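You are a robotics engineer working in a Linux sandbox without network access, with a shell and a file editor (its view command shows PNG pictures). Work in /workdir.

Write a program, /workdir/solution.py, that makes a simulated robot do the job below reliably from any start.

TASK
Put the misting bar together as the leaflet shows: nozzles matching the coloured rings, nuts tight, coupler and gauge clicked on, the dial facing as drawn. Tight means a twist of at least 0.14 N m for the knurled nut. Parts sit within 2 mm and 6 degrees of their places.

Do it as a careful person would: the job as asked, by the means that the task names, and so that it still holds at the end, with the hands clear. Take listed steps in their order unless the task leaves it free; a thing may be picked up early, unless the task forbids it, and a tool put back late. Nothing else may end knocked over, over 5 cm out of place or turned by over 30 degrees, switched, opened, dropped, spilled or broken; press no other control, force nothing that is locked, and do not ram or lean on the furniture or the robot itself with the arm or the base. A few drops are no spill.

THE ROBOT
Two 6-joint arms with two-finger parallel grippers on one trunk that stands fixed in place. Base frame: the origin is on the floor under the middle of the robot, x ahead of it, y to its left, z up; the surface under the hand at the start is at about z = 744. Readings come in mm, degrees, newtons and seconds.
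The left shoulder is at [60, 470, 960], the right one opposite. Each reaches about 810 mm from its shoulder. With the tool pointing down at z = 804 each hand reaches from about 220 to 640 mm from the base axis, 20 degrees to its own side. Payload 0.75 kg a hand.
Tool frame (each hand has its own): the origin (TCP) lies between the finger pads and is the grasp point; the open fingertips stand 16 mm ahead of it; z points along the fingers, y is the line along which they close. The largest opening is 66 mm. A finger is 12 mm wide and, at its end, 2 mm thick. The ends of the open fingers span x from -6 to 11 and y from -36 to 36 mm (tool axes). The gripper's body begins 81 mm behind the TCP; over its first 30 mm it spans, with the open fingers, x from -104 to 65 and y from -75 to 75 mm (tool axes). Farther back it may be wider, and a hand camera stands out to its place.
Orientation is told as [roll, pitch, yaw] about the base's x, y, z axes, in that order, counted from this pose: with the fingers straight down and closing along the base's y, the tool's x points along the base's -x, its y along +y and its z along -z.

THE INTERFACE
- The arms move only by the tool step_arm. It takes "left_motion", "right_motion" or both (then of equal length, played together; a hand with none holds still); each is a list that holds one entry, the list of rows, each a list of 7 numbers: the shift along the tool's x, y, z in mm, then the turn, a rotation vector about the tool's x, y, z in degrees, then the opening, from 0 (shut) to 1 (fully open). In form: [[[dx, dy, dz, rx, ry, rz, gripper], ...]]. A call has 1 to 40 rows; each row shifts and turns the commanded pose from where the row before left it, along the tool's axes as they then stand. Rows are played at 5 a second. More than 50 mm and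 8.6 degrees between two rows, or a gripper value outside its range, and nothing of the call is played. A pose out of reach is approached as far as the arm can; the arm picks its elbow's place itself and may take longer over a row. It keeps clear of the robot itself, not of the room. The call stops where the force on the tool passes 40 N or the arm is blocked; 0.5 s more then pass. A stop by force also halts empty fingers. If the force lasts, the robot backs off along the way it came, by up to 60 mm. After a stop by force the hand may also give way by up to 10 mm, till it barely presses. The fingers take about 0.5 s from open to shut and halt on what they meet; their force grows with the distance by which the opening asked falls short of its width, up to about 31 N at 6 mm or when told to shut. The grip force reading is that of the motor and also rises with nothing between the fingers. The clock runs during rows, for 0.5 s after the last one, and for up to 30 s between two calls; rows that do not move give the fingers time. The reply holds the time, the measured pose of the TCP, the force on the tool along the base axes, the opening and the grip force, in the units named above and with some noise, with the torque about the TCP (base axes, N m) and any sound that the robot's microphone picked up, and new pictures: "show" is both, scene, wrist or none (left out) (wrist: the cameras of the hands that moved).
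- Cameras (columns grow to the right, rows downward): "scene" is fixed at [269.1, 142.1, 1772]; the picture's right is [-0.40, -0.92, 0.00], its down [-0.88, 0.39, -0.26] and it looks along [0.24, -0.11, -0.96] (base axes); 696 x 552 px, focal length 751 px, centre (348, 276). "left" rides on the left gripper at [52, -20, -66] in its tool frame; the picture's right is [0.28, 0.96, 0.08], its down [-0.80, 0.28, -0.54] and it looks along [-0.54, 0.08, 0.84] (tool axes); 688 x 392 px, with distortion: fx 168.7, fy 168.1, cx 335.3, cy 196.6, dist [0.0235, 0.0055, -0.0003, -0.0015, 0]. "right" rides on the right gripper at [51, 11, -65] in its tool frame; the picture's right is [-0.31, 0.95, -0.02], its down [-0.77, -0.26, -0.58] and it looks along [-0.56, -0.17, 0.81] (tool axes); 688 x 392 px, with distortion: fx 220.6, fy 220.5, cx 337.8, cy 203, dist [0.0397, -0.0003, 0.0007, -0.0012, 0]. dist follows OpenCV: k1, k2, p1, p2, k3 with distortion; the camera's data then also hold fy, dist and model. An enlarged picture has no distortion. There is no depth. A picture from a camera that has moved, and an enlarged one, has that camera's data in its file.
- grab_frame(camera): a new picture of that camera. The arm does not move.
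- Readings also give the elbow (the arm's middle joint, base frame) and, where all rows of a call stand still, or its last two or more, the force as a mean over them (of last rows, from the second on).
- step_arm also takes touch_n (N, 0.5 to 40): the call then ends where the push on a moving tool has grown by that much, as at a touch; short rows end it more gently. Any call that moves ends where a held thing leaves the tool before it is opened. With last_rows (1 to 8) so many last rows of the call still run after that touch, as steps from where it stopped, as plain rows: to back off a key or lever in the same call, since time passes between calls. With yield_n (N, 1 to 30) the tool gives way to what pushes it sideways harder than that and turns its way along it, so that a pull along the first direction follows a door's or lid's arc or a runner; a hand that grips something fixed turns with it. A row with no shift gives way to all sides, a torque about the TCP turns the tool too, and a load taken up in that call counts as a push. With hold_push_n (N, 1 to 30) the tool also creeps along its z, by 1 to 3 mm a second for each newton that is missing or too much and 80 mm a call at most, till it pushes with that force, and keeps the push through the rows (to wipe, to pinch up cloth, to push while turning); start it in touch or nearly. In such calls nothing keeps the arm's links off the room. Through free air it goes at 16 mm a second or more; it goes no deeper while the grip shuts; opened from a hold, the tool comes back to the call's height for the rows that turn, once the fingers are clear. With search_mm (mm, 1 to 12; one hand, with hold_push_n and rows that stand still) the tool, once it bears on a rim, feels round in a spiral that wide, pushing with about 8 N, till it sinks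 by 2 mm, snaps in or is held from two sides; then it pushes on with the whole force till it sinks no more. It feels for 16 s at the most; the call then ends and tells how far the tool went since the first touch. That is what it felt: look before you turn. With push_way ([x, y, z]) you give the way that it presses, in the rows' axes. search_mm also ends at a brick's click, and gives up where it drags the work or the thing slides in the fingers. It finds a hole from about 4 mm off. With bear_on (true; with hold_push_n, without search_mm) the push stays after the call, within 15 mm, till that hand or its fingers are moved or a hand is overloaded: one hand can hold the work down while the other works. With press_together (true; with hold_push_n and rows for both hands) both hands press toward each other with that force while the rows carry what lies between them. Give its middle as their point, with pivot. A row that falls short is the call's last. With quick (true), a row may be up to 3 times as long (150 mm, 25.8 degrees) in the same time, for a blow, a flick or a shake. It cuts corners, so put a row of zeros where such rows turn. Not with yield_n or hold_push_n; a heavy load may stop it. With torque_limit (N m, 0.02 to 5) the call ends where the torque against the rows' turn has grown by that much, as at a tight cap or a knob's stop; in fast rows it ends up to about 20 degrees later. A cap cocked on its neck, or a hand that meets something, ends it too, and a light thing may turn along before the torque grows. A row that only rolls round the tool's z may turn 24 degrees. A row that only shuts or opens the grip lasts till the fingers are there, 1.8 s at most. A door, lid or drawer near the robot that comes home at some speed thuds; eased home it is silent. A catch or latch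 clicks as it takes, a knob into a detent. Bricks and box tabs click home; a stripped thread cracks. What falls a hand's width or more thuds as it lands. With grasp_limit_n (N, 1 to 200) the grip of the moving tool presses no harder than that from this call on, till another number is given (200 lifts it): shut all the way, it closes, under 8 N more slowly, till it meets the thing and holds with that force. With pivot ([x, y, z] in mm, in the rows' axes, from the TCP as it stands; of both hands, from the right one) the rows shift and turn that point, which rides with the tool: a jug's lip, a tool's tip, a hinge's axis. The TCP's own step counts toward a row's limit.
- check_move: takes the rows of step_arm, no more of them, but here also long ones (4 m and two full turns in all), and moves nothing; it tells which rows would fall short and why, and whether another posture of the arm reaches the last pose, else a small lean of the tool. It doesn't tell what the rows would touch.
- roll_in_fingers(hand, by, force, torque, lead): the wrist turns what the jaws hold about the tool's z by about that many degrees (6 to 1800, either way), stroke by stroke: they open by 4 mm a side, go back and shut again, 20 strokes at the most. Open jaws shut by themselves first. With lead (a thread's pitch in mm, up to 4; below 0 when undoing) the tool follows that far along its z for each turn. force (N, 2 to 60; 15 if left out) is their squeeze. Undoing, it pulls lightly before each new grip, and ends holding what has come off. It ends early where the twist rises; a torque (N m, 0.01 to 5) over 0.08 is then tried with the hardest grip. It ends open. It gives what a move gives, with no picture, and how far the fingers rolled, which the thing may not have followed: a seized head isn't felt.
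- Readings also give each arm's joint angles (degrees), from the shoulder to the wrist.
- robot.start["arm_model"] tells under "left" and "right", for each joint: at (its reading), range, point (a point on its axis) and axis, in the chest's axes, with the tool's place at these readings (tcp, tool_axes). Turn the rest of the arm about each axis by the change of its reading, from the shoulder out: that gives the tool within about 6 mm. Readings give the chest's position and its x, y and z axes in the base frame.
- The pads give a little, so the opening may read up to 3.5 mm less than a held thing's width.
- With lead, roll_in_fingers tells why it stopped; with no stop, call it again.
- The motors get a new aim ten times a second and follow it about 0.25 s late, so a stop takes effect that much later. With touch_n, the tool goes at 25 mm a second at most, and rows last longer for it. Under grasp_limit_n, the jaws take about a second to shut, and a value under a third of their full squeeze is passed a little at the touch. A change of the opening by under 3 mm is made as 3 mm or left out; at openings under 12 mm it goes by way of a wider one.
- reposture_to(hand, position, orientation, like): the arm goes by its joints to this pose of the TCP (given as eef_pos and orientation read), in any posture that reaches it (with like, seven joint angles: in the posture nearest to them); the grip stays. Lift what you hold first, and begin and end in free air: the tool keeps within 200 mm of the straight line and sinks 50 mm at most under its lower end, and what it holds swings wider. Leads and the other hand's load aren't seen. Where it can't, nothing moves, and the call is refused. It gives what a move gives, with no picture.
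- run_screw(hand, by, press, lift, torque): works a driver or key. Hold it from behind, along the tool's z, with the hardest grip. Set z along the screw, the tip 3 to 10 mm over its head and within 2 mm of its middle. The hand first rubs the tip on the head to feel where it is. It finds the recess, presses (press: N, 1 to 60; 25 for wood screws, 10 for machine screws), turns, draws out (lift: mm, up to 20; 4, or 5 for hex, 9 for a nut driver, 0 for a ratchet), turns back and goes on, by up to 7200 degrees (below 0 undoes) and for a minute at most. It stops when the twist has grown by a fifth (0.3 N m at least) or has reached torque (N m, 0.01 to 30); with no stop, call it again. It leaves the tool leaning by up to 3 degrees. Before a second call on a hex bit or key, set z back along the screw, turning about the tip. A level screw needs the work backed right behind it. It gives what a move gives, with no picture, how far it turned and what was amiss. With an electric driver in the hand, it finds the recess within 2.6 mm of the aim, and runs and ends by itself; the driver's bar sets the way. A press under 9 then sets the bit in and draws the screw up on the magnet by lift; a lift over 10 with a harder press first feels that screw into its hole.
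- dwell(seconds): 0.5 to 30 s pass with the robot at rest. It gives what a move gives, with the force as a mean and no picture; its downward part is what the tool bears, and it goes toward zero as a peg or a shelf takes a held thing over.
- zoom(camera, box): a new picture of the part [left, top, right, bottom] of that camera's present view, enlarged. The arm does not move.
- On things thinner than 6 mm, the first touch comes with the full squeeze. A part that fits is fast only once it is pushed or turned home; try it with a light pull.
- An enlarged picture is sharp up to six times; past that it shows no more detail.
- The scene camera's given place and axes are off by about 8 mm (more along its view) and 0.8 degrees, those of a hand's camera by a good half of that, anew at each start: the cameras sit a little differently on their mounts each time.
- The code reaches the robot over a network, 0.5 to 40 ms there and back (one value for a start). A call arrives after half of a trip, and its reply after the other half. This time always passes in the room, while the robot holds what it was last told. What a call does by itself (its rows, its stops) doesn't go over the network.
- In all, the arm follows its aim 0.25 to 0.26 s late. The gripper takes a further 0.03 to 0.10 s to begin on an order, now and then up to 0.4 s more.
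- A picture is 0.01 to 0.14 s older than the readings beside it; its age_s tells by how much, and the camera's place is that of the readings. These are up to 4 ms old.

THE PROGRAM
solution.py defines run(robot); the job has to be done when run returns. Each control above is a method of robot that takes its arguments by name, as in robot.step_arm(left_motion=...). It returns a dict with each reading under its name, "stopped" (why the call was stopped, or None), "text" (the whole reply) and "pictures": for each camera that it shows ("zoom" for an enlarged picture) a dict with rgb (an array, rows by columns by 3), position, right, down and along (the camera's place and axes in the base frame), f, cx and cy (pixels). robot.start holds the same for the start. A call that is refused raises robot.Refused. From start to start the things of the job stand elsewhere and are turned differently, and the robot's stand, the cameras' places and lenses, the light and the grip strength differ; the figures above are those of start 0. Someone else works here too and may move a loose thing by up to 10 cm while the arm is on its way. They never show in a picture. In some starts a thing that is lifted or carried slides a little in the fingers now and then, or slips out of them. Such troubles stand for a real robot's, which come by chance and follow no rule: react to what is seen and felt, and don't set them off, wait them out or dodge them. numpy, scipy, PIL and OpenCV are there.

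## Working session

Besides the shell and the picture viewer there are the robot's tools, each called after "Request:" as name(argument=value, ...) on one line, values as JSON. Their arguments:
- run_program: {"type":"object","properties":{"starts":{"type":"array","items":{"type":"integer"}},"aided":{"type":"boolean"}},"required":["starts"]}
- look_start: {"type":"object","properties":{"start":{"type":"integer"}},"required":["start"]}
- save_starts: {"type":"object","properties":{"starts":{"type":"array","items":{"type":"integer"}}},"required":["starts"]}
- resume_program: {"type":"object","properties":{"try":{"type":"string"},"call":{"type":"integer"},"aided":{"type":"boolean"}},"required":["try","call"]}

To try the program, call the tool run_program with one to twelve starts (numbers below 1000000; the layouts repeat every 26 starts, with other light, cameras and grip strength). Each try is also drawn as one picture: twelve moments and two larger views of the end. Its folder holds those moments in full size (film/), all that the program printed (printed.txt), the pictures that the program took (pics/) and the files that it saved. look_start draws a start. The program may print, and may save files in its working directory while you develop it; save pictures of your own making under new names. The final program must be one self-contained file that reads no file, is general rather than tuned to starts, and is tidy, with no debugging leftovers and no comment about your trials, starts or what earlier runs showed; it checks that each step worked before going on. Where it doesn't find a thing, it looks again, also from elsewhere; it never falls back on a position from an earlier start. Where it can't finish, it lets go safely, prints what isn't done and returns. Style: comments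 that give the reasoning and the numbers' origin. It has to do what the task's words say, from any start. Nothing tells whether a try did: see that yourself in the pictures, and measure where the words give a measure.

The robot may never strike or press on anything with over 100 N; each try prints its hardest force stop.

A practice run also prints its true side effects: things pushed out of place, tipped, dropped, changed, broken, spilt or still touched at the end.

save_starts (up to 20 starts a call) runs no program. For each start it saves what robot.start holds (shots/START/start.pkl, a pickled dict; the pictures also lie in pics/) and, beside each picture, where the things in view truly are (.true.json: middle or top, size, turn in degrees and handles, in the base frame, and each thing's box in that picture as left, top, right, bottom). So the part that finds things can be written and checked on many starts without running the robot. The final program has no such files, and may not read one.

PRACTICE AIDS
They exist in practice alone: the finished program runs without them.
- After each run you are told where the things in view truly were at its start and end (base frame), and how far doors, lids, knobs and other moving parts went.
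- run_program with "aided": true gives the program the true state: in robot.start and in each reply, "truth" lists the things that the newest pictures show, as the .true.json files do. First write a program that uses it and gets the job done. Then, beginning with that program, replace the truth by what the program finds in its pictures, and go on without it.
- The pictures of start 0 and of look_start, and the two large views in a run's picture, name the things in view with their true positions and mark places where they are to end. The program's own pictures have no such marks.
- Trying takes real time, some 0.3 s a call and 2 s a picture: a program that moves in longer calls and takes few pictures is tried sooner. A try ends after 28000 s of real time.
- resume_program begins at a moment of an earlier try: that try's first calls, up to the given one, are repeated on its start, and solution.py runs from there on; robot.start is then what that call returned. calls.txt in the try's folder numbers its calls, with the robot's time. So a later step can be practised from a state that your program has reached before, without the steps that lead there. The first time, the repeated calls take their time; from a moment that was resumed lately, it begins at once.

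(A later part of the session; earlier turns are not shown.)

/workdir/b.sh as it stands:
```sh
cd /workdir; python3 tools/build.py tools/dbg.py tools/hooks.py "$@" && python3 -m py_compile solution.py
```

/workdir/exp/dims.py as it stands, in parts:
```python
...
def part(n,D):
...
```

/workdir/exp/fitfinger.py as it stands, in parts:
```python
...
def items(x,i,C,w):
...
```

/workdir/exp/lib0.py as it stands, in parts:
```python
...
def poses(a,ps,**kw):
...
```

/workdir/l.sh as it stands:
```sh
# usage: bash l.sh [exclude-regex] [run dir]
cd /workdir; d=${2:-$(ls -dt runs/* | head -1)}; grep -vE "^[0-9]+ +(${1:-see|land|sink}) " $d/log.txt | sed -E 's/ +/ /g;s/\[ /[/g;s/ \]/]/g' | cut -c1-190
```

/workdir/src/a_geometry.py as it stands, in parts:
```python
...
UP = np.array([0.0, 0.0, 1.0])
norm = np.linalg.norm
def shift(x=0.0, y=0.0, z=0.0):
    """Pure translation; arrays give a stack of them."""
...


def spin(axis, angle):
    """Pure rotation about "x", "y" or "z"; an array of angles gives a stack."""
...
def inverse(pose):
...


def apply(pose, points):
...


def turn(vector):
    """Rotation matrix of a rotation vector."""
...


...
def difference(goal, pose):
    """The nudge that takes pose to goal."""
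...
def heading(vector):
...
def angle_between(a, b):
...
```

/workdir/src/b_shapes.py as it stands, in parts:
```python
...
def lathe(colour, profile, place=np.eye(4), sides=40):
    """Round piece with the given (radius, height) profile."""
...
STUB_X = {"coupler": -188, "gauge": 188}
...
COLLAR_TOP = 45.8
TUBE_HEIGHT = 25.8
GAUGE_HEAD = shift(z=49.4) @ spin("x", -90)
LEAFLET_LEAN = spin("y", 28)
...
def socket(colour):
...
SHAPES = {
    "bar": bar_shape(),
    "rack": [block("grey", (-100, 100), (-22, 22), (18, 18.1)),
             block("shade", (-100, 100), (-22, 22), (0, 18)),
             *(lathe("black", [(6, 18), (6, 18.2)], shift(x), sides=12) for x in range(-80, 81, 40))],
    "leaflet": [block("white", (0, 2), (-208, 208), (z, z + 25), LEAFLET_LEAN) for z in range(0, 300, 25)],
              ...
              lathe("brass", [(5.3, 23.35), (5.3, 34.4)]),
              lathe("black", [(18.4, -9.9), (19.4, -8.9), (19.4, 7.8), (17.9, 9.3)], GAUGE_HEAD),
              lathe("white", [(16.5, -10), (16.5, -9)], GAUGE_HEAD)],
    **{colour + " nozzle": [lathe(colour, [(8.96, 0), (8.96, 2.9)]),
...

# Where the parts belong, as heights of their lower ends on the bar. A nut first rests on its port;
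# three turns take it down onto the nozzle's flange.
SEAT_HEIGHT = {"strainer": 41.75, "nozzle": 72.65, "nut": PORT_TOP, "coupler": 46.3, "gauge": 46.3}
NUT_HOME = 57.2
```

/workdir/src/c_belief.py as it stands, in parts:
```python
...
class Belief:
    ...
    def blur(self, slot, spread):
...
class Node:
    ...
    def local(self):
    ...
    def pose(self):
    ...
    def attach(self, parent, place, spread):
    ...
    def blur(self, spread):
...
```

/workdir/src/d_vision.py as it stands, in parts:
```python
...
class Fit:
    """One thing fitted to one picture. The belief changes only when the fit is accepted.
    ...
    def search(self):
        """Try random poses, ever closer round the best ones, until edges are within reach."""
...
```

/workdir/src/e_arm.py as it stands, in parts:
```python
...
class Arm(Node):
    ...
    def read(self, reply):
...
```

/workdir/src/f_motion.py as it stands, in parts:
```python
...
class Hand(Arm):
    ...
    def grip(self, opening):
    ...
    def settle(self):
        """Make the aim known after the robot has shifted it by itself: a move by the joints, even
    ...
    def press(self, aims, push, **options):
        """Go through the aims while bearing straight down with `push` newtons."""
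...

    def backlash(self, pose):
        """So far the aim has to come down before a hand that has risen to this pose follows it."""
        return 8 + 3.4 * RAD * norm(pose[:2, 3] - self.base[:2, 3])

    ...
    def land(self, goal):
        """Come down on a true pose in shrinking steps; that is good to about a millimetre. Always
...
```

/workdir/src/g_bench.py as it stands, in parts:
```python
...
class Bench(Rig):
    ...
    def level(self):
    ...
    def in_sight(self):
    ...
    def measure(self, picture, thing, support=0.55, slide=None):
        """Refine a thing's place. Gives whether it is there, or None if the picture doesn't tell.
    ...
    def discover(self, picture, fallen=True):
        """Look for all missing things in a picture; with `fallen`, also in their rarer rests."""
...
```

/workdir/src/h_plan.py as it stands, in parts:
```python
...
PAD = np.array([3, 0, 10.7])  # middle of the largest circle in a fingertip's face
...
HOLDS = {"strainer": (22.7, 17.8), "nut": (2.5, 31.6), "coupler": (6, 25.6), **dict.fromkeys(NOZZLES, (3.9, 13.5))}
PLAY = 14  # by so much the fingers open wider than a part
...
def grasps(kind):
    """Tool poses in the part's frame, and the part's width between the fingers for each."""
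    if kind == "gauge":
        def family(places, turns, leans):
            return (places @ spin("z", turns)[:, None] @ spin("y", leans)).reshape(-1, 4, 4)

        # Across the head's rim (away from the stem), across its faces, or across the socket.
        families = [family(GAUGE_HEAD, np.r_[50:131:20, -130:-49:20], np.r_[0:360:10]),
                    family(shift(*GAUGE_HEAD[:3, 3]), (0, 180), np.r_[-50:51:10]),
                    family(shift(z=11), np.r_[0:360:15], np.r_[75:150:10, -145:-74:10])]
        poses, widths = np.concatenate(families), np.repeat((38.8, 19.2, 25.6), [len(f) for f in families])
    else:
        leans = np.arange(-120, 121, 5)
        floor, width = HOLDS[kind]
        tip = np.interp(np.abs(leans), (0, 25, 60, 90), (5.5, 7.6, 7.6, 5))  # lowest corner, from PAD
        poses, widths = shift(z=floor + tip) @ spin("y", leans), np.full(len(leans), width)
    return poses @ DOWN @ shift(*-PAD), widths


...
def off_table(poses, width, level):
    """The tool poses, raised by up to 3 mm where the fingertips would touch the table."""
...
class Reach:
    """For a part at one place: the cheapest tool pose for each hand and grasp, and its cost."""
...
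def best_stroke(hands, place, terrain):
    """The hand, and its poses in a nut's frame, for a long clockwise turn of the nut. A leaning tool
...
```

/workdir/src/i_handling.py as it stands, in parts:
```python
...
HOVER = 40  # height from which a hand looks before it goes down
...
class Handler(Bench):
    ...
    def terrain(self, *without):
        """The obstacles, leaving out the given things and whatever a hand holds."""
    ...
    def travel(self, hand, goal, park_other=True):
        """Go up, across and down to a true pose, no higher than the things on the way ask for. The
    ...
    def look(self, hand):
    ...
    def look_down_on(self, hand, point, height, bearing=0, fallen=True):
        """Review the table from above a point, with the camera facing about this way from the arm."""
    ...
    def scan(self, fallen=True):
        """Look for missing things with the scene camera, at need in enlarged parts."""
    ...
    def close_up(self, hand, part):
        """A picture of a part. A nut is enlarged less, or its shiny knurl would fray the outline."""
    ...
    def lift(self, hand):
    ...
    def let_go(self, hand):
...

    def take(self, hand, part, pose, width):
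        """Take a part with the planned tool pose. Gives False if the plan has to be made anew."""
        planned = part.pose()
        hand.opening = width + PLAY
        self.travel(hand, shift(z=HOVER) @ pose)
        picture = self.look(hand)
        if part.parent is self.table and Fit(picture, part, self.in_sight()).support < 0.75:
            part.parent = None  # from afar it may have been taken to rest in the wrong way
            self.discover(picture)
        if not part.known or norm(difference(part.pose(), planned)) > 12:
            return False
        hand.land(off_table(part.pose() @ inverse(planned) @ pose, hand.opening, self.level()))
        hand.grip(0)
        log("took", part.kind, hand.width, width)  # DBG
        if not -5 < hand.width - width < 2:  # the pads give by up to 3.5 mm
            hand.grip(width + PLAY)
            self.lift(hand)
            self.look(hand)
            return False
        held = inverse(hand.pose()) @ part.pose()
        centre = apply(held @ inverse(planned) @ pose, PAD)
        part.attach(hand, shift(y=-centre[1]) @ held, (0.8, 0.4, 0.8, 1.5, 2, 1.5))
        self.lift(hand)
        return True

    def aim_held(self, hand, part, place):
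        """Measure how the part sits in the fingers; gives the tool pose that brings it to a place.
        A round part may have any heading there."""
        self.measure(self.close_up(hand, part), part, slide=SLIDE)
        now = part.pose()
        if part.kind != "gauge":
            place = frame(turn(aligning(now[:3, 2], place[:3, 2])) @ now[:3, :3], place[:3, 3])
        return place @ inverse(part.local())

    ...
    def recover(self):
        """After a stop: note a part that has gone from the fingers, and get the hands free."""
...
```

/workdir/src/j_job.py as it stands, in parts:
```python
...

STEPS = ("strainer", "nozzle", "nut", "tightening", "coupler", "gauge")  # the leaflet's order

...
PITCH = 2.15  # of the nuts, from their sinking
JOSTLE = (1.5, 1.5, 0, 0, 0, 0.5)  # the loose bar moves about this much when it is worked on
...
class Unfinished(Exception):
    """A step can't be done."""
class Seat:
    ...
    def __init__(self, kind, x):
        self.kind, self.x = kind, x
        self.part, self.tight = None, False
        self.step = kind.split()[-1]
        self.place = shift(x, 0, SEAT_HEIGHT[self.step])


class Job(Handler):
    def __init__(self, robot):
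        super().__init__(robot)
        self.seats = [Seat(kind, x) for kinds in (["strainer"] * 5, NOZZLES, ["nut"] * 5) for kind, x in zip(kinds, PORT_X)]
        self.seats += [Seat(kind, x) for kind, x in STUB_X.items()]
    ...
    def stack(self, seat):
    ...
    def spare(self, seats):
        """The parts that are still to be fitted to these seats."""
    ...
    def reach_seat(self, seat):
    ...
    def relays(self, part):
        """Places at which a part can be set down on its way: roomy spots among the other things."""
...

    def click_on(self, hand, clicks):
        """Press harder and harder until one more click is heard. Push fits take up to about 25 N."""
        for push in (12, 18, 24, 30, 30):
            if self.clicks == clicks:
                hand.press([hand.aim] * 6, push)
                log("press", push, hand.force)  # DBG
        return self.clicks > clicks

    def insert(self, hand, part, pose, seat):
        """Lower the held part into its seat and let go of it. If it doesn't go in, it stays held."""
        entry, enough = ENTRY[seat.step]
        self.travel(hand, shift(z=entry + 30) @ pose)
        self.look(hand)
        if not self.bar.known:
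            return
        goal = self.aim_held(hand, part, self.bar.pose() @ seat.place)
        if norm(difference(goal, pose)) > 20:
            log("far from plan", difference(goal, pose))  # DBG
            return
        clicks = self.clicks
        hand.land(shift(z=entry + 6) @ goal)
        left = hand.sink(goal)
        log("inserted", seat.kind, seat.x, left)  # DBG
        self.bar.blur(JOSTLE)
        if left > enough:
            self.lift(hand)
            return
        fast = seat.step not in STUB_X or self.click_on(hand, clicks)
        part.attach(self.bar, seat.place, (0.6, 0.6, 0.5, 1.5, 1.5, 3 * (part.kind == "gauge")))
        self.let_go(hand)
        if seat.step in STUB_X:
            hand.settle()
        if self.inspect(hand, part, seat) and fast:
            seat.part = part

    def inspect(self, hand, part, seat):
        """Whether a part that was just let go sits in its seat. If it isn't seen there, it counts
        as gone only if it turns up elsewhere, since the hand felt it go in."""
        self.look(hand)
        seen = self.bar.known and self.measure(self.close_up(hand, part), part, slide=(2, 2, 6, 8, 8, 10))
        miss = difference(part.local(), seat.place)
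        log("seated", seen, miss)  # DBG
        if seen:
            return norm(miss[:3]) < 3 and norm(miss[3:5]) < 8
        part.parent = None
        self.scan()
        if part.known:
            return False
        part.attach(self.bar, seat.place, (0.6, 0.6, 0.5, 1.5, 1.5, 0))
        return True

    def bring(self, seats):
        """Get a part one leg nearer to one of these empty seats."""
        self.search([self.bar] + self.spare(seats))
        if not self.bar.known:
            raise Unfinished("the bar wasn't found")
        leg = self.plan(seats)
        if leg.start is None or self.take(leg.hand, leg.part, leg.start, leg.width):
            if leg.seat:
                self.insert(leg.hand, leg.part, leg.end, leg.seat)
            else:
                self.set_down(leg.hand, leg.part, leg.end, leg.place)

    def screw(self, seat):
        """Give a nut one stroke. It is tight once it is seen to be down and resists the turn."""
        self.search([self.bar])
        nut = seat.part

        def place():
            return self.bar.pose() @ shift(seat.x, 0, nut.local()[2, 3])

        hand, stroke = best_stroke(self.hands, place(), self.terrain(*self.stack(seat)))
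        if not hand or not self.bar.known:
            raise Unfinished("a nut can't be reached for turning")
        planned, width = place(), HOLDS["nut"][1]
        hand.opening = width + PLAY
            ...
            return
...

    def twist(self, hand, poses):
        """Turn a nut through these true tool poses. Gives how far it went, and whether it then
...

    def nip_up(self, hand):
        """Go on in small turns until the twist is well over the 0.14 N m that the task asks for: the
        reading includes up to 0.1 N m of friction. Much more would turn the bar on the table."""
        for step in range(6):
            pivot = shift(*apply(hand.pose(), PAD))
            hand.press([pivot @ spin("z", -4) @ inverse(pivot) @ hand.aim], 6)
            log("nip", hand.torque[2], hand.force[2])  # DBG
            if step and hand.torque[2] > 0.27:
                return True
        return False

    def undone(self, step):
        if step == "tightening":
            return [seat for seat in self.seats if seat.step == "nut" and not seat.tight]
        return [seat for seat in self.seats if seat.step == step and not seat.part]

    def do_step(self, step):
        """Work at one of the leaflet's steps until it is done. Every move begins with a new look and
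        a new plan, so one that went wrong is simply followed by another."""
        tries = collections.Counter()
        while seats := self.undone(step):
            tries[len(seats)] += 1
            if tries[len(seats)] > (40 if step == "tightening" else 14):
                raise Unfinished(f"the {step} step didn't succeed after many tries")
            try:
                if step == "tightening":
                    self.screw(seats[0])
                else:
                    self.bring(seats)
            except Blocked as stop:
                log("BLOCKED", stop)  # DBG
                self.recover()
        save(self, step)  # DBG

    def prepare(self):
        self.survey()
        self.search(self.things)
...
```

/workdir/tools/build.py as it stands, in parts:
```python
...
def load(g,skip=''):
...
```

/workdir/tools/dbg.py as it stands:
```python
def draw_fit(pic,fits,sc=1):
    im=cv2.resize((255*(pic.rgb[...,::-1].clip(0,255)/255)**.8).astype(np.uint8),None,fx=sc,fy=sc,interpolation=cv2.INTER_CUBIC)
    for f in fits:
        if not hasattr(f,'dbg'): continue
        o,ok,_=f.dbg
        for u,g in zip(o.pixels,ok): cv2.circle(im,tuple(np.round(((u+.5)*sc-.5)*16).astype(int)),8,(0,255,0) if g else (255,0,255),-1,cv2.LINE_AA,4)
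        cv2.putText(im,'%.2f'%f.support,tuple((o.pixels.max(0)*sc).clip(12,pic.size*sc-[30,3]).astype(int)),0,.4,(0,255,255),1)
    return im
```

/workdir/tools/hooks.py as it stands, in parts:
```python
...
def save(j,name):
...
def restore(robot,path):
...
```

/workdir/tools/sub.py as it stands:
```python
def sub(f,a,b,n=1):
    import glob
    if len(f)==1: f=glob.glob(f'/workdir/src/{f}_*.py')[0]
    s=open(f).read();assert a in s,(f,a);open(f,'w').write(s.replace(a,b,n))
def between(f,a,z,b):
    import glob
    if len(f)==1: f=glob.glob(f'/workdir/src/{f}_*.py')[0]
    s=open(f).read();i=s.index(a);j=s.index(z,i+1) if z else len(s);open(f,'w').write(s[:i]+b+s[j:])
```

View /workdir/v/a.png

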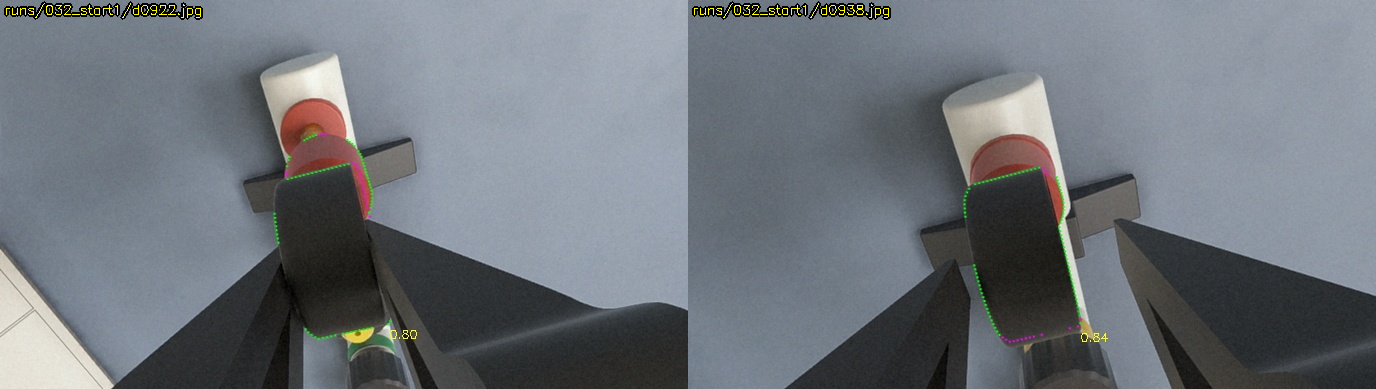

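```bash
cd /workdir && cat exp/t_plan.py exp/off.py; ls exp/*.pkl | head -40 | tr '\n' ' '; grep -nE "press|inserted coupler|LEG coupler|BLOCKED|TEXT" runs/032_start0/log.txt | grep -E ":9[1-6][0-9] " | sed -E 's/ +/ /g' | cut -c1-330 | head -12; ls -la --time-style=full-iso runs/032_start0/ | awk '{print $7,$9}' | grep -vE " d[0-9]+" ; ls runs/032_start0/pics | wc -l; du -sh runs; df -h . | tail -1
```

```text
exec(open('/workdir/exp/off.py').read())
def load(s,cls=None):
    b=(cls or Bench)(Fake(rec(s)));L=pickle.load(open(f'/workdir/exp/lay{s}.pkl','rb'));T=truth(s)[0];z=T['foot_top_z'][0];b.table.place=shift(z=z)
    fix=shift(*T['centre'][:2])@shift(*-L[0][1][:3,3])
    for t,(k,P) in zip(b.things,L): t.attach(b.table,fix@P,(1,1,0,0,0,1))
    return b
if __name__=='__main__' and 'LIB' not in globals():
  for s in [int(a) for a in sys.argv[1:]] or STARTS:
    b=load(s);t0=time.time();out=[];ter=Terrain(b.level(),b.things);n=0
    G={}
    for p in b.parts:
        k=p.kind.split()[-1];R=Reach(b.hands,p.kind,p.pose(),Terrain(b.level(),[t for t in b.things if t is not p]))
        xs=[STUB_X[k]] if k in STUB_X else [x for x,c in zip(PORT_X,RING_COLOURS) if k!='nozzle' or c in p.kind]
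        for x in xs:
            if (p.kind,x) not in G: G[p.kind,x]=Reach(b.hands,p.kind,b.bar.pose()@shift(x,0,SEAT_HEIGHT[k]+4),ter)
        p.c=[min(first_leg(R,G[p.kind,x],[])[0],20) for x in xs]
        if R.costs.min()>2.5: out.append('%s(%d,%d)%.1f'%(k[:3],*p.pose()[:2,3],R.costs.min()))
    from scipy.optimize import linear_sum_assignment as lsa
    res=[]
    for k in dict.fromkeys(PARTS):
        C=np.array([p.c for p in b.parts if p.kind==k]);res.append(k[:2]+' '+' '.join('%.0f'%c if c<20 else 'X' for c in C[lsa(C)]))
    print(s,'%.0fs'%(time.time()-t0),' | '.join(res),out)
import sys,pickle,json,glob,time
sys.path.insert(0,'/workdir/tools');import build
build.load(globals());exec(open('/workdir/tools/dbg.py').read())
np.set_printoptions(precision=1,suppress=True,linewidth=200)
def log(*a): print(*a)
def truth(s):
    t=json.load(open(f'/workdir/shots/{s}/pics/000_scene.true.json'));return t if isinstance(t,list) else t['things']
def rec(s): return pickle.load(open(glob.glob(f'/workdir/runs/02[01]_start{s}/rec.pkl')[0],'rb'))
class Fake:
    def __init__(s,r): s.start=r[0]
def kindof(n): return {'misting bar':'bar','knurled nut':'nut','hose coupler':'coupler'}.get(n,n)
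STARTS=[*range(12),13,15,23,24]
exp/campose.pkl exp/lay0.pkl exp/lay1.pkl exp/lay10.pkl exp/lay11.pkl exp/lay13.pkl exp/lay15.pkl exp/lay2.pkl exp/lay23.pkl exp/lay24.pkl exp/lay3.pkl exp/lay4.pkl exp/lay5.pkl exp/lay6.pkl exp/lay7.pkl exp/lay8.pkl exp/lay9.pkl 779:913 LEG coupler [645.5 162.7] left cost 9.4 to [411.7 20. 756.6] lean [29.6 10. ]
796:931 LEG coupler [410.7 21. ] left cost 2.4 to -188 lean [39.8 50. ]
817:949 inserted coupler -188 0.60
818:950 press 12 [-17.2 6.2 15.5]
819:951 press 18 [-16. 7.6 19.1]
820:952 press 24 [-18.2 9.4 23.9]
821:953 TEXT step_arm heard: snap | | stopped in row 6 (left hand): the force on the tool passed its limit at 40 N (the readings are from after the stop); the commanded pose is now the measured one
822:953 BLOCKED stopped in row 6 (left hand): the force on the tool passed its limit at 40 N (the readings are from after the stop); the commanded pose is now the measured one
823:957 LEG coupler [534.6 260.3] left cost 1.6 to -188 lean [90. 50.]
 
04:56:07.235355279 .
03:57:59.769090508 ..
00:00:00.000000000 calls.txt
04:53:12.437211583 film
00:00:00.000000000 film.png
04:56:07.235355279 log.txt
04:04:38.529260281 nozzle.pkl
04:08:16.531164997 nut.pkl
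04:52:39.348553790 pics
03:58:52.793599918 prep.pkl
04:52:40.453208134 printed.txt
03:57:59.774024928 solution.py
04:01:50.949785689 strainer.pkl
04:39:24.234035013 tightening.pkl
354
1.1G	runs
/dev/vda        252G  2.7G   79G   4% /
```

```bash
cd /workdir && grep -c stroke runs/032_start0/log.txt runs/032_start1/log.txt; ls -la --time-style=full-iso runs/032_start0/ | awk '{print substr($7,1,8),$9}' | grep -E " d0[5-6][0-9]+" | head -12 | tr '\n' ' '; sed -n 600,625p runs/032_start0/calls.txt | cut -c1-150; grep stroke runs/032_start0/log.txt | awk '{print $3,$4,$5}' | uniq -c | tr '\n' ';'; ls -la --time-style=full-iso runs/032_start1/ | awk '{print substr($7,1,8),$9}' | grep -vE " d[0-9]+" | tr '\n' ' '; nproc; ps aux --sort=-%cpu | head -4 | cut -c1-150
```

```text
runs/032_start0/log.txt:49
runs/032_start1/log.txt:39
04:16:16 d0501.jpg 04:16:59 d0512.jpg 04:17:37 d0523.jpg 04:18:17 d0534.jpg 04:19:02 d0545.jpg 04:19:41 d0556.jpg 04:20:25 d0568.jpg 04:20:58 d0578.jpg 04:21:29 d0587.jpg 04:22:00 d0598.jpg 04:22:31 d0608.jpg 04:23:06 d0618.jpg 600 1049.9 s step_arm
601 1050.6 s step_arm
602 1051.7 s step_arm
603 1056.2 s step_arm
604 1058.2 s step_arm
605 1059.9 s step_arm
606 1060.7 s reposture_to
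607 1067.6 s step_arm
608 1067.6 s grab_frame
609 1069.3 s step_arm
610 1070.2 s step_arm
611 1070.9 s step_arm
612 1072.6 s step_arm
613 1079.0 s step_arm
614 1081.0 s step_arm
615 1082.7 s step_arm
616 1083.5 s reposture_to
617 1090.3 s step_arm
618 1090.3 s grab_frame
619 1091.8 s step_arm
620 1092.8 s step_arm
621 1093.5 s step_arm
622 1094.2 s step_arm
623 1095.8 s step_arm
624 1100.6 s step_arm
625 1102.5 s step_arm
      5 -120 left 155;      1 -120 left 165;      1 -120 left 155;      3 -60 left 125;      6 -60 left 120;      2 0 left 95;      2 0 left 100;      1 0 left 105;      1 0 left 95;      1 0 left 110;      1 0 left 100;      1 0 left 105;      2 0 left 110;      1 60 left 75;      3 60 left 85;      2 60 left 90;      1 60 left 95;      2 60 left 100;      2 60 left 105;      1 60 left 100;      1 120 right 110;      2 120 right 115;      1 120 right 120;      1 120 right 115;      1 120 right 130;      1 120 right 120;      1 120 right 125;      1 120 right 130;      1 120 right 125;  04:56:07 . 03:57:59 .. 00:00:00 calls.txt 04:36:37 coupler.pkl 04:41:14 film 00:00:00 film.png 04:56:07 log.txt 04:05:26 nozzle.pkl 04:08:28 nut.pkl 04:40:44 pics 03:58:52 prep.pkl 04:40:44 printed.txt 03:57:59 solution.py 04:02:12 strainer.pkl 04:35:04 tightening.pkl 2
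USER       PID %CPU %MEM    VSZ   RSS TTY      STAT START   TIME COMMAND
root         1  0.3  0.3  65388 13428 ?        S<Ll 00:06   0:58 /process_api --firecracker-init --addr 0.0.0.0:2024 --max-ws-buffer-size 32768 --bloc
root      1996  0.2  0.0      0     0 ?        I    00:52   0:40 [kdamond.0]
```

```bash
cd /workdir
cat tools/build.py; cat > exp/ld.py <<'E'
import sys,pickle,json,glob,time,types
sys.path.insert(0,'/workdir/tools');import build
build.load(globals());exec(open('/workdir/tools/dbg.py').read())
np.set_printoptions(precision=1,suppress=True,linewidth=200)
def log(*a): print(*a)
def note_fit(*a): pass
class U(pickle.Unpickler):
    def find_class(s,m,n): return globals()[n] if n in globals() and not m.startswith(('numpy','scipy','builtins')) else super().find_class(m,n)
def ld(p): return U(open(p,'rb')).load()
E
cat > /tmp/p.py <<'E'
exec(open('/workdir/exp/ld.py').read())
j,_=ld('/workdir/runs/032_start0/nut.pkl')
s=j.seats[12];t=time.time();T=j.terrain(*j.stack(s));print(time.time()-t)
for k in range(2):
  t=time.time();h,st=best_stroke(j.hands,s.part.pose(),T);print(time.time()-t,len(st))
t=time.time();R=j.reach_seat(j.seats[-1]);print(time.time()-t)
t=time.time();R=j.reach_seat(j.seats[-2]);print(time.time()-t)
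t=time.time();R=j.relays(j.parts[0]);print(time.time()-t,len(R))
t=time.time();R=j.relays(j.parts[1]);print(time.time()-t,len(R))
E
python3 /tmp/p.py
```

```text
"""python3 tools/build.py [--final] [--skip=xyz] [extra.py ...] : src/*.py (+extras) -> solution.py ; lines ending in '# DBG' are dropped by --final"""
import glob,sys
def text(extra=(),skip='',final=False):
    fs=[f for f in sorted(glob.glob('/workdir/src/*.py')) if f.split('/')[-1][0] not in skip]+list(extra)
    t='\n\n\n'.join(open(f).read().strip('\n') for f in fs)+'\n'
    return ''.join(l for l in t.splitlines(True) if not(final and l.rstrip().endswith('# DBG')))
def load(g,skip=''):
    for f in sorted(glob.glob('/workdir/src/*.py')):
        if f.split('/')[-1][0] not in skip: exec(compile(open(f).read(),f,'exec'),g)
if __name__=='__main__':
    a=sys.argv[1:];skip=''.join(x[7:] for x in a if x.startswith('--skip='))
    open('/workdir/solution.py','w').write(text([x for x in a if x[:2]!='--'],skip,'--final' in a))
0.06054496765136719
0.12019729614257812 18
0.037085771560668945 18
0.2595679759979248
0.05069756507873535
1.0204107761383057 120
0.876122236251831 72
```

```bash
cd /workdir && cat > /tmp/e.py <<'E'
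exec(open('/workdir/tools/sub.py').read())
between('i','    def take(self','    def aim_held','''    def seize(self, hand, thing, pose, width):
        """Shut the fingers on a thing with the planned tool pose. Gives False, with the hand clear
        again, if the thing turns out not to be where the plan had it."""
        planned = thing.pose()
        hand.opening = width + PLAY
        self.travel(hand, shift(z=HOVER) @ pose)
        picture = self.look(hand)
        if thing.parent is self.bar and thing.known:
            self.measure(picture, thing)
        elif thing.known and thing in self.parts and Fit(picture, thing, self.in_sight()).support < 0.75:
            thing.parent = None  # from afar it may have been taken to rest in the wrong way
            self.discover(picture)
        if not thing.known or norm(difference(thing.pose(), planned)) > 12:
            return False
        hand.land(off_table(thing.pose() @ inverse(planned) @ pose, hand.opening, self.level()))
        hand.grip(0)
        log("took", thing.kind, hand.width, width)  # DBG
        if -5 < hand.width - width < 2:  # the pads give by up to 3.5 mm
            return True
        hand.grip(width + PLAY)
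        self.lift(hand)
        self.look(hand)
        return False

    def take(self, hand, part, pose, width):
        """Pick up a part. Gives False if the plan has to be made anew."""
        hold = inverse(part.pose()) @ pose
        if not self.seize(hand, part, pose, width):
            return False
        held = inverse(hand.pose()) @ part.pose()
        part.attach(hand, shift(y=-apply(held @ hold, PAD)[1]) @ held, (0.8, 0.4, 0.8, 1.5, 2, 1.5))
        self.lift(hand)
        return True

''')
sub('b','"coupler": 46.3, "gauge": 46.3}','"coupler": 47.3, "gauge": 47.3}')
sub('b','''# Where the parts belong, as heights of their lower ends on the bar. A nut first rests on its port;
# three turns take it down onto the nozzle's flange.''','''# Where the parts come to rest on the bar, as heights of their lower ends. From there three turns take
# a nut down onto the nozzle's flange, and a push takes coupler and gauge down onto their collars.''')
sub('j','STEPS = ("strainer", "nozzle", "nut", "tightening", "coupler", "gauge")','STEPS = ("strainer", "nozzle", "nut", "coupler", "gauge")')
sub('j','''        self.part, self.tight = None, False
        self.step = kind.split()[-1]
        self.place = shift(x, 0, SEAT_HEIGHT[self.step])
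''','''        self.step = kind.split()[-1]
        self.place = shift(x, 0, SEAT_HEIGHT[self.step])
        self.part, self.fast = None, False

    @property
    def done(self):
        return self.part is not None and (self.fast or self.step in ("strainer", "nozzle"))
''')
between('j','    def click_on','    def insert','')
between('j','        if left > enough:','    def inspect','''        seat.fast = seat.step in STUB_X and self.clicks > clicks  # an easy fit clicks on already
        if left > enough and not seat.fast:
            self.lift(hand)
            return
        part.attach(self.bar, seat.place, (0.6, 0.6, 0.8, 1.5, 1.5, 3 * (part.kind == "gauge")))
        seat.part = part
        self.let_go(hand)
        if not seat.fast:
            self.inspect(hand, seat)

''')
between('j','    def inspect','    def bring','''    def inspect(self, hand, seat):
        """Check from just above that a loose part sits in its seat, else count the seat as empty. A
        part that isn't seen there is gone only if it turns up elsewhere, as the hand felt it go in."""
        part, place = seat.part, seat.part.local()
        self.look(hand)
        seen = self.bar.known and self.measure(self.close_up(hand, part), part, slide=(2, 2, 6, 8, 8, 10))
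        miss = difference(part.local(), seat.place)
        log("seated", seen, miss)  # DBG
        if not seen:
            part.parent = None
            self.scan()
        if part.parent is self.table or seen and (miss[2] > 3 or norm(miss[3:5]) > 8):
            seat.part = None
        else:
            part.attach(self.bar, place, (0.6, 0.6, 0.8, 1.5, 1.5, 4 * (part.kind == "gauge")))

''')
between('j','    def screw','    def twist','''    def click_on(self, seat):
        """Take the coupler or the gauge anew where it rests, as upright as a hand can, since a leaning
        wrist gives way. Press harder and harder till it clicks: that takes up to about 25 N."""
        part = seat.part
        reach = Reach(self.hands, part.kind, part.pose(), self.terrain(part))
        number, grasp = np.unravel_index(reach.costs.argmin(), reach.costs.shape)
        if np.isinf(reach.costs.min()):
            raise Unfinished(f"the {part.kind} can't be reached for pressing")
        hand, (holds, widths) = self.hands[number], grasps(part.kind)
        if not self.seize(hand, part, reach.poses[number, grasp], widths[grasp]):
            return self.inspect(hand, seat)
        clicks = self.clicks
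        for push in (2, 12, 18, 23, 27, 30, 30):
            skew = difference(self.bar.pose() @ holds[grasp], hand.pose())[5] * (part.kind == "gauge")
            log("press", push, hand.force, skew, angle_between(hand.pose()[:3, 2], -UP))  # DBG
            try:
                hand.press([hand.turned(skew * (push == 2))] * 6, push)
            finally:
                seat.fast = self.clicks > clicks
            if seat.fast:
                part.attach(self.bar, shift(seat.x, 0, COLLAR_TOP), (0.3, 0.3, 0.3, 0.5, 0.5, 2))
                break
        self.let_go(hand)
        hand.settle()

    def screw(self, seat):
        """Give a nut one stroke. It is tight once it is seen to be down and resists the turn."""
        nut = seat.part
        hand, stroke = best_stroke(self.hands, nut.pose(), self.terrain(*self.stack(seat)))
        if not hand:
            raise Unfinished("a nut can't be reached for turning")
        nut.attach(self.bar, shift(seat.x, 0, nut.local()[2, 3]), (0.2, 0.2, 0.8, 0, 0, 0))
        if not self.seize(hand, nut, nut.pose() @ stroke[0], HOLDS["nut"][1]):
            return self.inspect(hand, seat)
        log("stroke", seat.x, hand.side, 5 * len(stroke) - 5, "nut", nut.local()[2, 3], "bar", self.bar.pose()[:2, 3], heading(self.bar.pose()[:3, 0]))  # DBG
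        turned, stiff = self.twist(hand, nut.pose() @ stroke)
        nut.place = shift(z=-PITCH * turned / 360) @ nut.place
        seat.fast = stiff and nut.local()[2, 3] < NUT_HOME + 1.2 and self.nip_up(hand)
        self.bar.blur(JOSTLE)
        self.let_go(hand)
        hand.settle()

''')
between('j','    def nip_up','    def prepare','''    def nip_up(self, hand):
        """Go on in small turns until the twist is well over the 0.14 N m that the task asks for, as
        the reading includes some 0.05 N m of friction. At about 0.3 the bar turns on the table."""
        twists = []
        while len(twists) < 6 and max(twists[1:], default=0) < 0.27:
            hand.press([hand.turned(-4)], 6)
            twists.append(hand.torque[2])
        log("nip", *twists)  # DBG
        return max(twists) > 0.22

    def do_step(self, step):
        """Work at one of the leaflet's steps until it is done. Every move begins with a new look and
        a new plan, so one that went wrong is simply followed by another."""
        tries = collections.Counter()
        while seats := [seat for seat in self.seats if seat.step == step and not seat.done]:
            empty = [seat for seat in seats if not seat.part]
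            if step == "nut" and not empty and not tries[5, 0]: save(self, "loose")  # DBG
            tries[len(seats), len(empty)] += 1
            if tries[len(seats), len(empty)] > (40 if step == "nut" and not empty else 14):
                raise Unfinished(f"the {step} step didn't succeed after many tries")
            try:
                self.search([self.bar] + self.spare(empty))
                if not self.bar.known:
                    raise Unfinished("the bar wasn't found")
                if empty:
                    self.bring(empty)
                elif step == "nut":
                    self.screw(seats[0])
                else:
                    self.click_on(seats[0])
            except Blocked as stop:
                log("BLOCKED", stop)  # DBG
                self.recover()
        save(self, step)  # DBG

''')
sub('j','''        self.search([self.bar] + self.spare(seats))
        if not self.bar.known:
            raise Unfinished("the bar wasn't found")
        leg =''','''        leg =''')
sub('f','''    def backlash(''','''    def turned(self, angle):
        """The aim, turned about the upright through the fingertips."""
        pivot = shift(*apply(self.pose(), PAD))
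        return pivot @ spin("z", angle) @ inverse(pivot) @ self.aim

    def backlash(''')
E
python3 /tmp/e.py; cat > exp/x9.py <<'E'
def run(robot):
    j=restore(robot,'/workdir/runs/032_start1/coupler.pkl')
    for s in j.seats: s.fast=s.tight or s.step=='coupler'; s.place=shift(s.x,0,SEAT_HEIGHT[s.step])
    j.do_step('gauge')
    g=j.seats[-1].part;h=j.hands[1];P=[]
    for b,dx,dy in ((-80,0,0),(-40,-30,0),(0,-40,0),(0,-80,0),(40,-40,0),(80,0,0),(80,30,-60)):
        j.look_down_on(h,g.pose()[:2,3]+(dx,dy),175,b)
        P.append(None);p=j.close_up(h,g);j.measure(p,j.bar);note_fit(p,Fit(p,g,j.in_sight()));j.pic=p;save(j,'g%d'%len(P))
    # does it swivel?
    r=Reach(j.hands,'gauge',g.pose(),j.terrain(g));n,k=np.unravel_index(r.costs.argmin(),r.costs.shape);h=j.hands[n]
    if j.seize(h,g,r.poses[n,k],grasps('gauge')[1][k]):
        for i in range(3): h.press([h.turned(4)],3);log('tw',h.torque[2])
        j.let_go(h);h.settle();j.look(h)
E
bash b.sh exp/x9.py
```

```text
(no output)
```

Request:
resume_program(try="032_start1", call=894)

```text
start 1: the program ran to its end; ended at 1770 s after 86 calls; force stops 1, the hardest at 40 N; side effects: none; picture: runs/033_start1/film.png
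truly, at the start (base frame, mm): misting bar middle [521.0, 30.0, 779.0], turned -91.0 degrees; strainer middle [319.0, 237.0, 765.0], turned 176.0 degrees; red nozzle middle [607.0, 95.0, 756.0], turned 19.0 degrees; strainer middle [409.0, -73.0, 765.0], turned 21.0 degrees; yellow nozzle middle [297.0, 113.0, 756.0], turned -135.0 degrees; strainer middle [621.0, 193.0, 765.0], turned -19.0 degrees; green nozzle middle [412.0, -332.0, 756.0], turned 21.0 degrees; strainer middle [589.0, -112.0, 765.0], turned 92.0 degrees; green nozzle middle [397.0, 3.0, 756.0], turned 47.0 degrees; strainer middle [516.0, 334.0, 765.0], turned 86.0 degrees; yellow nozzle middle [374.0, -148.0, 756.0], turned 151.0 degrees; knurled nut middle [574.0, 346.0, 757.0], turned 176.0 degrees; knurled nut middle [608.0, -149.0, 757.0], turned 157.0 degrees; knurled nut middle [330.0, -141.0, 757.0], turned 108.0 degrees; knurled nut middle [629.0, -193.0, 757.0], turned 33.0 degrees; knurled nut middle [337.0, 17.0, 757.0], turned -113.0 degrees
truly, at the end (base frame, mm): misting bar middle [480.0, 32.0, 779.0], turned -87.0 degrees; strainer middle [474.0, 151.0, 807.0], turned 53.0 degrees; red nozzle middle [474.0, 151.0, 829.0], turned -9.0 degrees; strainer middle [485.0, -88.0, 807.0], turned 16.0 degrees; yellow nozzle middle [477.0, 91.0, 829.0], turned 173.0 degrees; strainer middle [477.0, 91.0, 807.0], turned -100.0 degrees; green nozzle middle [482.0, -28.0, 829.0], turned -10.0 degrees; green nozzle middle [479.0, 32.0, 829.0], turned 17.0 degrees; yellow nozzle middle [486.0, -88.0, 829.0], turned -174.0 degrees; knurled nut middle [477.0, 92.0, 816.0], turned 129.0 degrees; knurled nut middle [485.0, -88.0, 816.0], turned -169.0 degrees; knurled nut middle [480.0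, 32.0, 815.0], turned 101.0 degrees; knurled nut middle [482.0, -28.0, 816.0], turned 48.0 degrees; knurled nut middle [474.0, 152.0, 816.0], turned -167.0 degrees; hose coupler middle [471.0, 220.0, 816.0], turned -165.0 degrees; pressure gauge middle [488.0, -156.0, 827.0], turned -88.0 degrees
```

```bash
cd /workdir && bash l.sh 'land|sink|landed|SAVED' | tail -48 | cut -c1-160; grep stroke runs/032_start1/log.txt | sed -E 's/ +/ /g' | awk '{print $1,$3,$7,$9,$10,$11,$12}' | awk 'NR%3==1' | tr '\n' ';'
```

```text
894 LEG gauge [569. -208.7] right cost 12.0 to [310. -10. 745.8] lean [45.5 52.8]
897 see right bar0.90/580 lea0.99/216 rac0.89/174 gau0.98/185
901 took gauge 37.20 38.80
904 see right bar0.96/327 rac0.94/565
905 see right gau0.69/123
912 see right bar0.97/340 rac0.91/540 gau0.90/140
912 LEG gauge [307.9 -11.4] right cost 0.0 to 188 lean [0. 0.]
914 see right bar0.92/922 lea0.89/223 rac0.95/95 gau0.92/137
918 took gauge 16.80 19.20
921 see right bar0.96/378 lea1.00/288
922 slid gauge 0.61 0.80 [0.7 -0.1 5.5 0.4 2. 0.8]
922 see right gau0.80/101
929 inserted gauge 188 0.16
932 see right bar0.98/462 lea0.80/260
933 see right gau0.70/112
933 seated True [-0.1 0.2 -1. 0.5 -0.1 -0.6]
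935 see right bar0.87/330 gau0.90/124
939 took gauge 16.80 19.20
939 press 2 [0.8 1.4 3.7] 1.71 0.23
940 press 12 [-1.2 -0.1 5.1] 0.21 0.29
941 press 18 [-5.1 -2.4 17.1] 0.12 0.51
942 TEXT step_arm heard: snap
947 see right bar0.91/370 lea1.00/69
948 see right bar0.93/215 gau0.66/125
950 see right bar0.97/695 lea0.98/201
951 see right bar0.96/327 gau0.70/175
953 see right bar0.94/385 lea1.00/455 rac0.87/271
954 see right bar0.99/385 gau0.72/167
956 see right bar0.96/549 lea1.00/441
957 see right bar0.96/347 gau0.63/161
959 see right bar0.98/733 lea0.85/465 rac1.00/385
960 see right bar0.99/317 gau0.69/134
962 see right bar0.92/538 lea1.00/277 rac0.99/505
963 see right bar0.93/347 gau0.79/117
965 see right bar0.91/568 lea1.00/246 rac0.98/484
966 see right bar0.91/347 gau0.69/115
969 see right bar0.90/335 gau0.96/116
973 took gauge 16.80 19.20
974 tw -0.41
975 tw -0.80
976 tw -0.45
980 slid bar 0.54 0.90 [-9.7 1.5 0. 0. 0. 3.2]
403 -120 63.37 [515. 36.] -90.58 ;440 -120 57.48 [511.8 37.5] -89.62 ;477 -60 61.47 [509.9 39.4] -89.06 ;509 -60 58.85 [509.5 39.5] -88.55 ;549 0 62.96 [509.8 40.4] -88.68 ;579 0 61.02 [508.4 40.8] -89.07 ;611 0 59.27 [504.9 43.6] -87.60 ;643 0 57.39 [503.5 45.7] -87.13 ;676 60 62.67 [501.6 43.7] -87.39 ;706 60 60.85 [495.8 39.9] -88.16 ;738 60 59.22 [491.9 38.7] -89.04 ;772 120 63.55 [485.5 34.3] -90.65 ;812 120 59.92 [486.5 35.2] -90.25 ;
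```

```bash
cd /workdir
rm -f v/a.png; d=runs/033_start1; python3 tools/mont.py v/a.png 2 1 $d/d0951.jpg $d/d0957.jpg $d/d0960.jpg $d/d0966.jpg
```

```text
(no output)
```

View /workdir/v/a.png

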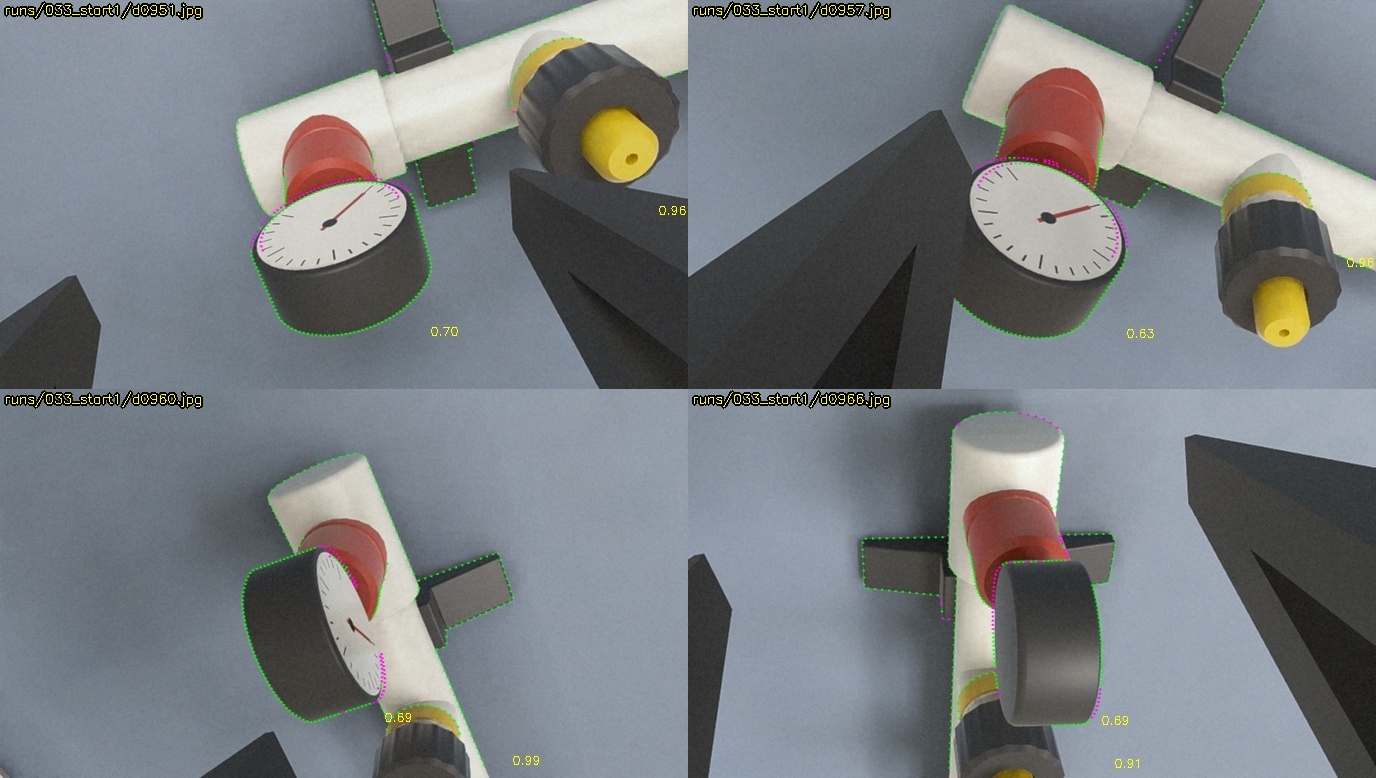

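```bash
cd /workdir && cat > /tmp/p.py <<'E'
exec(open('/workdir/exp/ld.py').read())
J=[ld(f'/workdir/runs/033_start1/g{k}.pkl')[0] for k in range(1,8)]
for j in J:
    g=j.seats[-1].part;g.attach(j.bar,shift(188,0,45.8)@spin('z',-0.7),(0.15,0.15,0.15,0.2,0.2,0.7))
def shape(p):
    h,R,a,b,c1,c2,rd,zd,r1,r2=p;H=shift(z=h)@spin('x',-90)
    SHAPES['gauge']=[socket('red'),lathe('brass',[(5.3,23.35),(5.3,34.4)]),lathe('black',[(R-r1,a),(R,a+c1),(R,b-c2),(R-r2,b)],H),lathe('white',[(rd,zd),(rd,a)],H)]
def cost(p,show=False):
    shape(p);t=[]
    for j in J:
        f=Fit(j.pic,j.seats[-1].part,j.in_sight());o,ok,r=f.dbg
        t.append((np.mean(1-1/(1+(r/1.0)**2))+0.002*(f.move**2).sum(),f.support))
    if show: print(np.round(p,2).tolist(),np.round(np.array(t).T,2).tolist())
    return np.mean(t,0)[0]
p=np.array([49.4,19.4,-9.9,9.3,1,1.5,16.5,-10,1,1.5]);cost(p,1)
p=np.array([49.4,19.4,-9,9,1,1.5,17,-10,1,1.5]);c=cost(p,1)
for st in (.5,.5,.25,.25,.12,.12):
    for i in range(len(p)):
        for s in (st,-st):
            q=p.copy();q[i]+=s
            if min(q[[4,5,8,9]])<0.05 or q[7]>=q[2]-.05: continue
            d=cost(q)
            if d<c: p,c=q,d;break
cost(p,1)
E
python3 /tmp/p.py
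```

```text
[49.4, 19.4, -9.9, 9.3, 1.0, 1.5, 16.5, -10.0, 1.0, 1.5] [[0.34, 0.34, 0.34, 0.47, 0.38, 0.3, 0.36], [0.54, 0.6, 0.61, 0.5, 0.61, 0.8, 0.7]]
[49.4, 19.4, -9.0, 9.0, 1.0, 1.5, 17.0, -10.0, 1.0, 1.5] [[0.27, 0.2, 0.2, 0.3, 0.21, 0.23, 0.26], [0.9, 0.88, 0.88, 0.79, 0.95, 0.78, 0.75]]
[48.78, 19.4, -9.0, 9.0, 0.88, 1.13, 17.75, -9.25, 0.88, 1.0] [[0.06, 0.06, 0.08, 0.1, 0.05, 0.06, 0.16], [0.98, 0.99, 0.96, 0.96, 0.99, 1.0, 0.96]]
```

```bash
cd /workdir && cat > /tmp/e.py <<'E'
exec(open('/workdir/tools/sub.py').read())
sub('b','shift(z=49.4)','shift(z=48.8)')
sub('b','[(18.4, -9.9), (19.4, -8.9), (19.4, 7.8), (17.9, 9.3)]','[(18.4, -9), (19.4, -8), (19.4, 8), (18.4, 9)]')
sub('b','[(16.5, -10), (16.5, -9)]','[(17.75, -9.25), (17.75, -9)]')
sub('h','(38.8, 19.2, 25.6)','(38.8, 18, 25.6)')
E
python3 /tmp/e.py; cat > /tmp/p.py <<'E'
import json,glob,numpy as np,cv2,collections
tiles=[]
S=sorted(int(d.split('/')[-1]) for d in glob.glob('/workdir/shots/*'))
for s in S:
    t=json.load(open(f'/workdir/shots/{s}/pics/000_scene.true.json'));t=t if isinstance(t,list) else t['things']
    c=json.load(open(f'/workdir/shots/{s}/pics/000_scene.json'));im=cv2.imread(f'/workdir/shots/{s}/pics/000_scene.png')
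    b=t[0]
    if s==0: print(b.keys(),c.keys())
    a=np.radians([v for k,v in b.items() if 'turn' in k or 'yaw' in k][0]);C=np.array(b['centre'])
    u,v=np.meshgrid(np.arange(-220,220,1.),np.arange(-35,35,1.))
    P=np.stack([C[0]+u*np.cos(a)-v*np.sin(a),C[1]+u*np.sin(a)+v*np.cos(a),0*u+C[2]+14],-1)-c['position']
    z=P@c['along'];px=np.stack([P@c['right']/z*c['f']+c['cx'],P@c['down']/z*c['f']+c['cy']],-1).astype(np.float32)
    T=cv2.remap(im,px,None,cv2.INTER_CUBIC);cv2.putText(T,str(s),(0,12),0,.5,(0,255,255));tiles.append(T)
while len(tiles)%3: tiles.append(0*T)
cv2.imwrite('/workdir/v/a.png',np.vstack([np.hstack(tiles[i:i+3]) for i in range(0,len(tiles),3)]))
E
rm -f v/a.png; python3 /tmp/p.py
```

```text
dict_keys(['name', 'centre', 'size', 'yaw', 'tilt', 'foot_top_z', 'box']) dict_keys(['position', 'right', 'down', 'along', 'f', 'cx', 'cy', 'age_s'])
```

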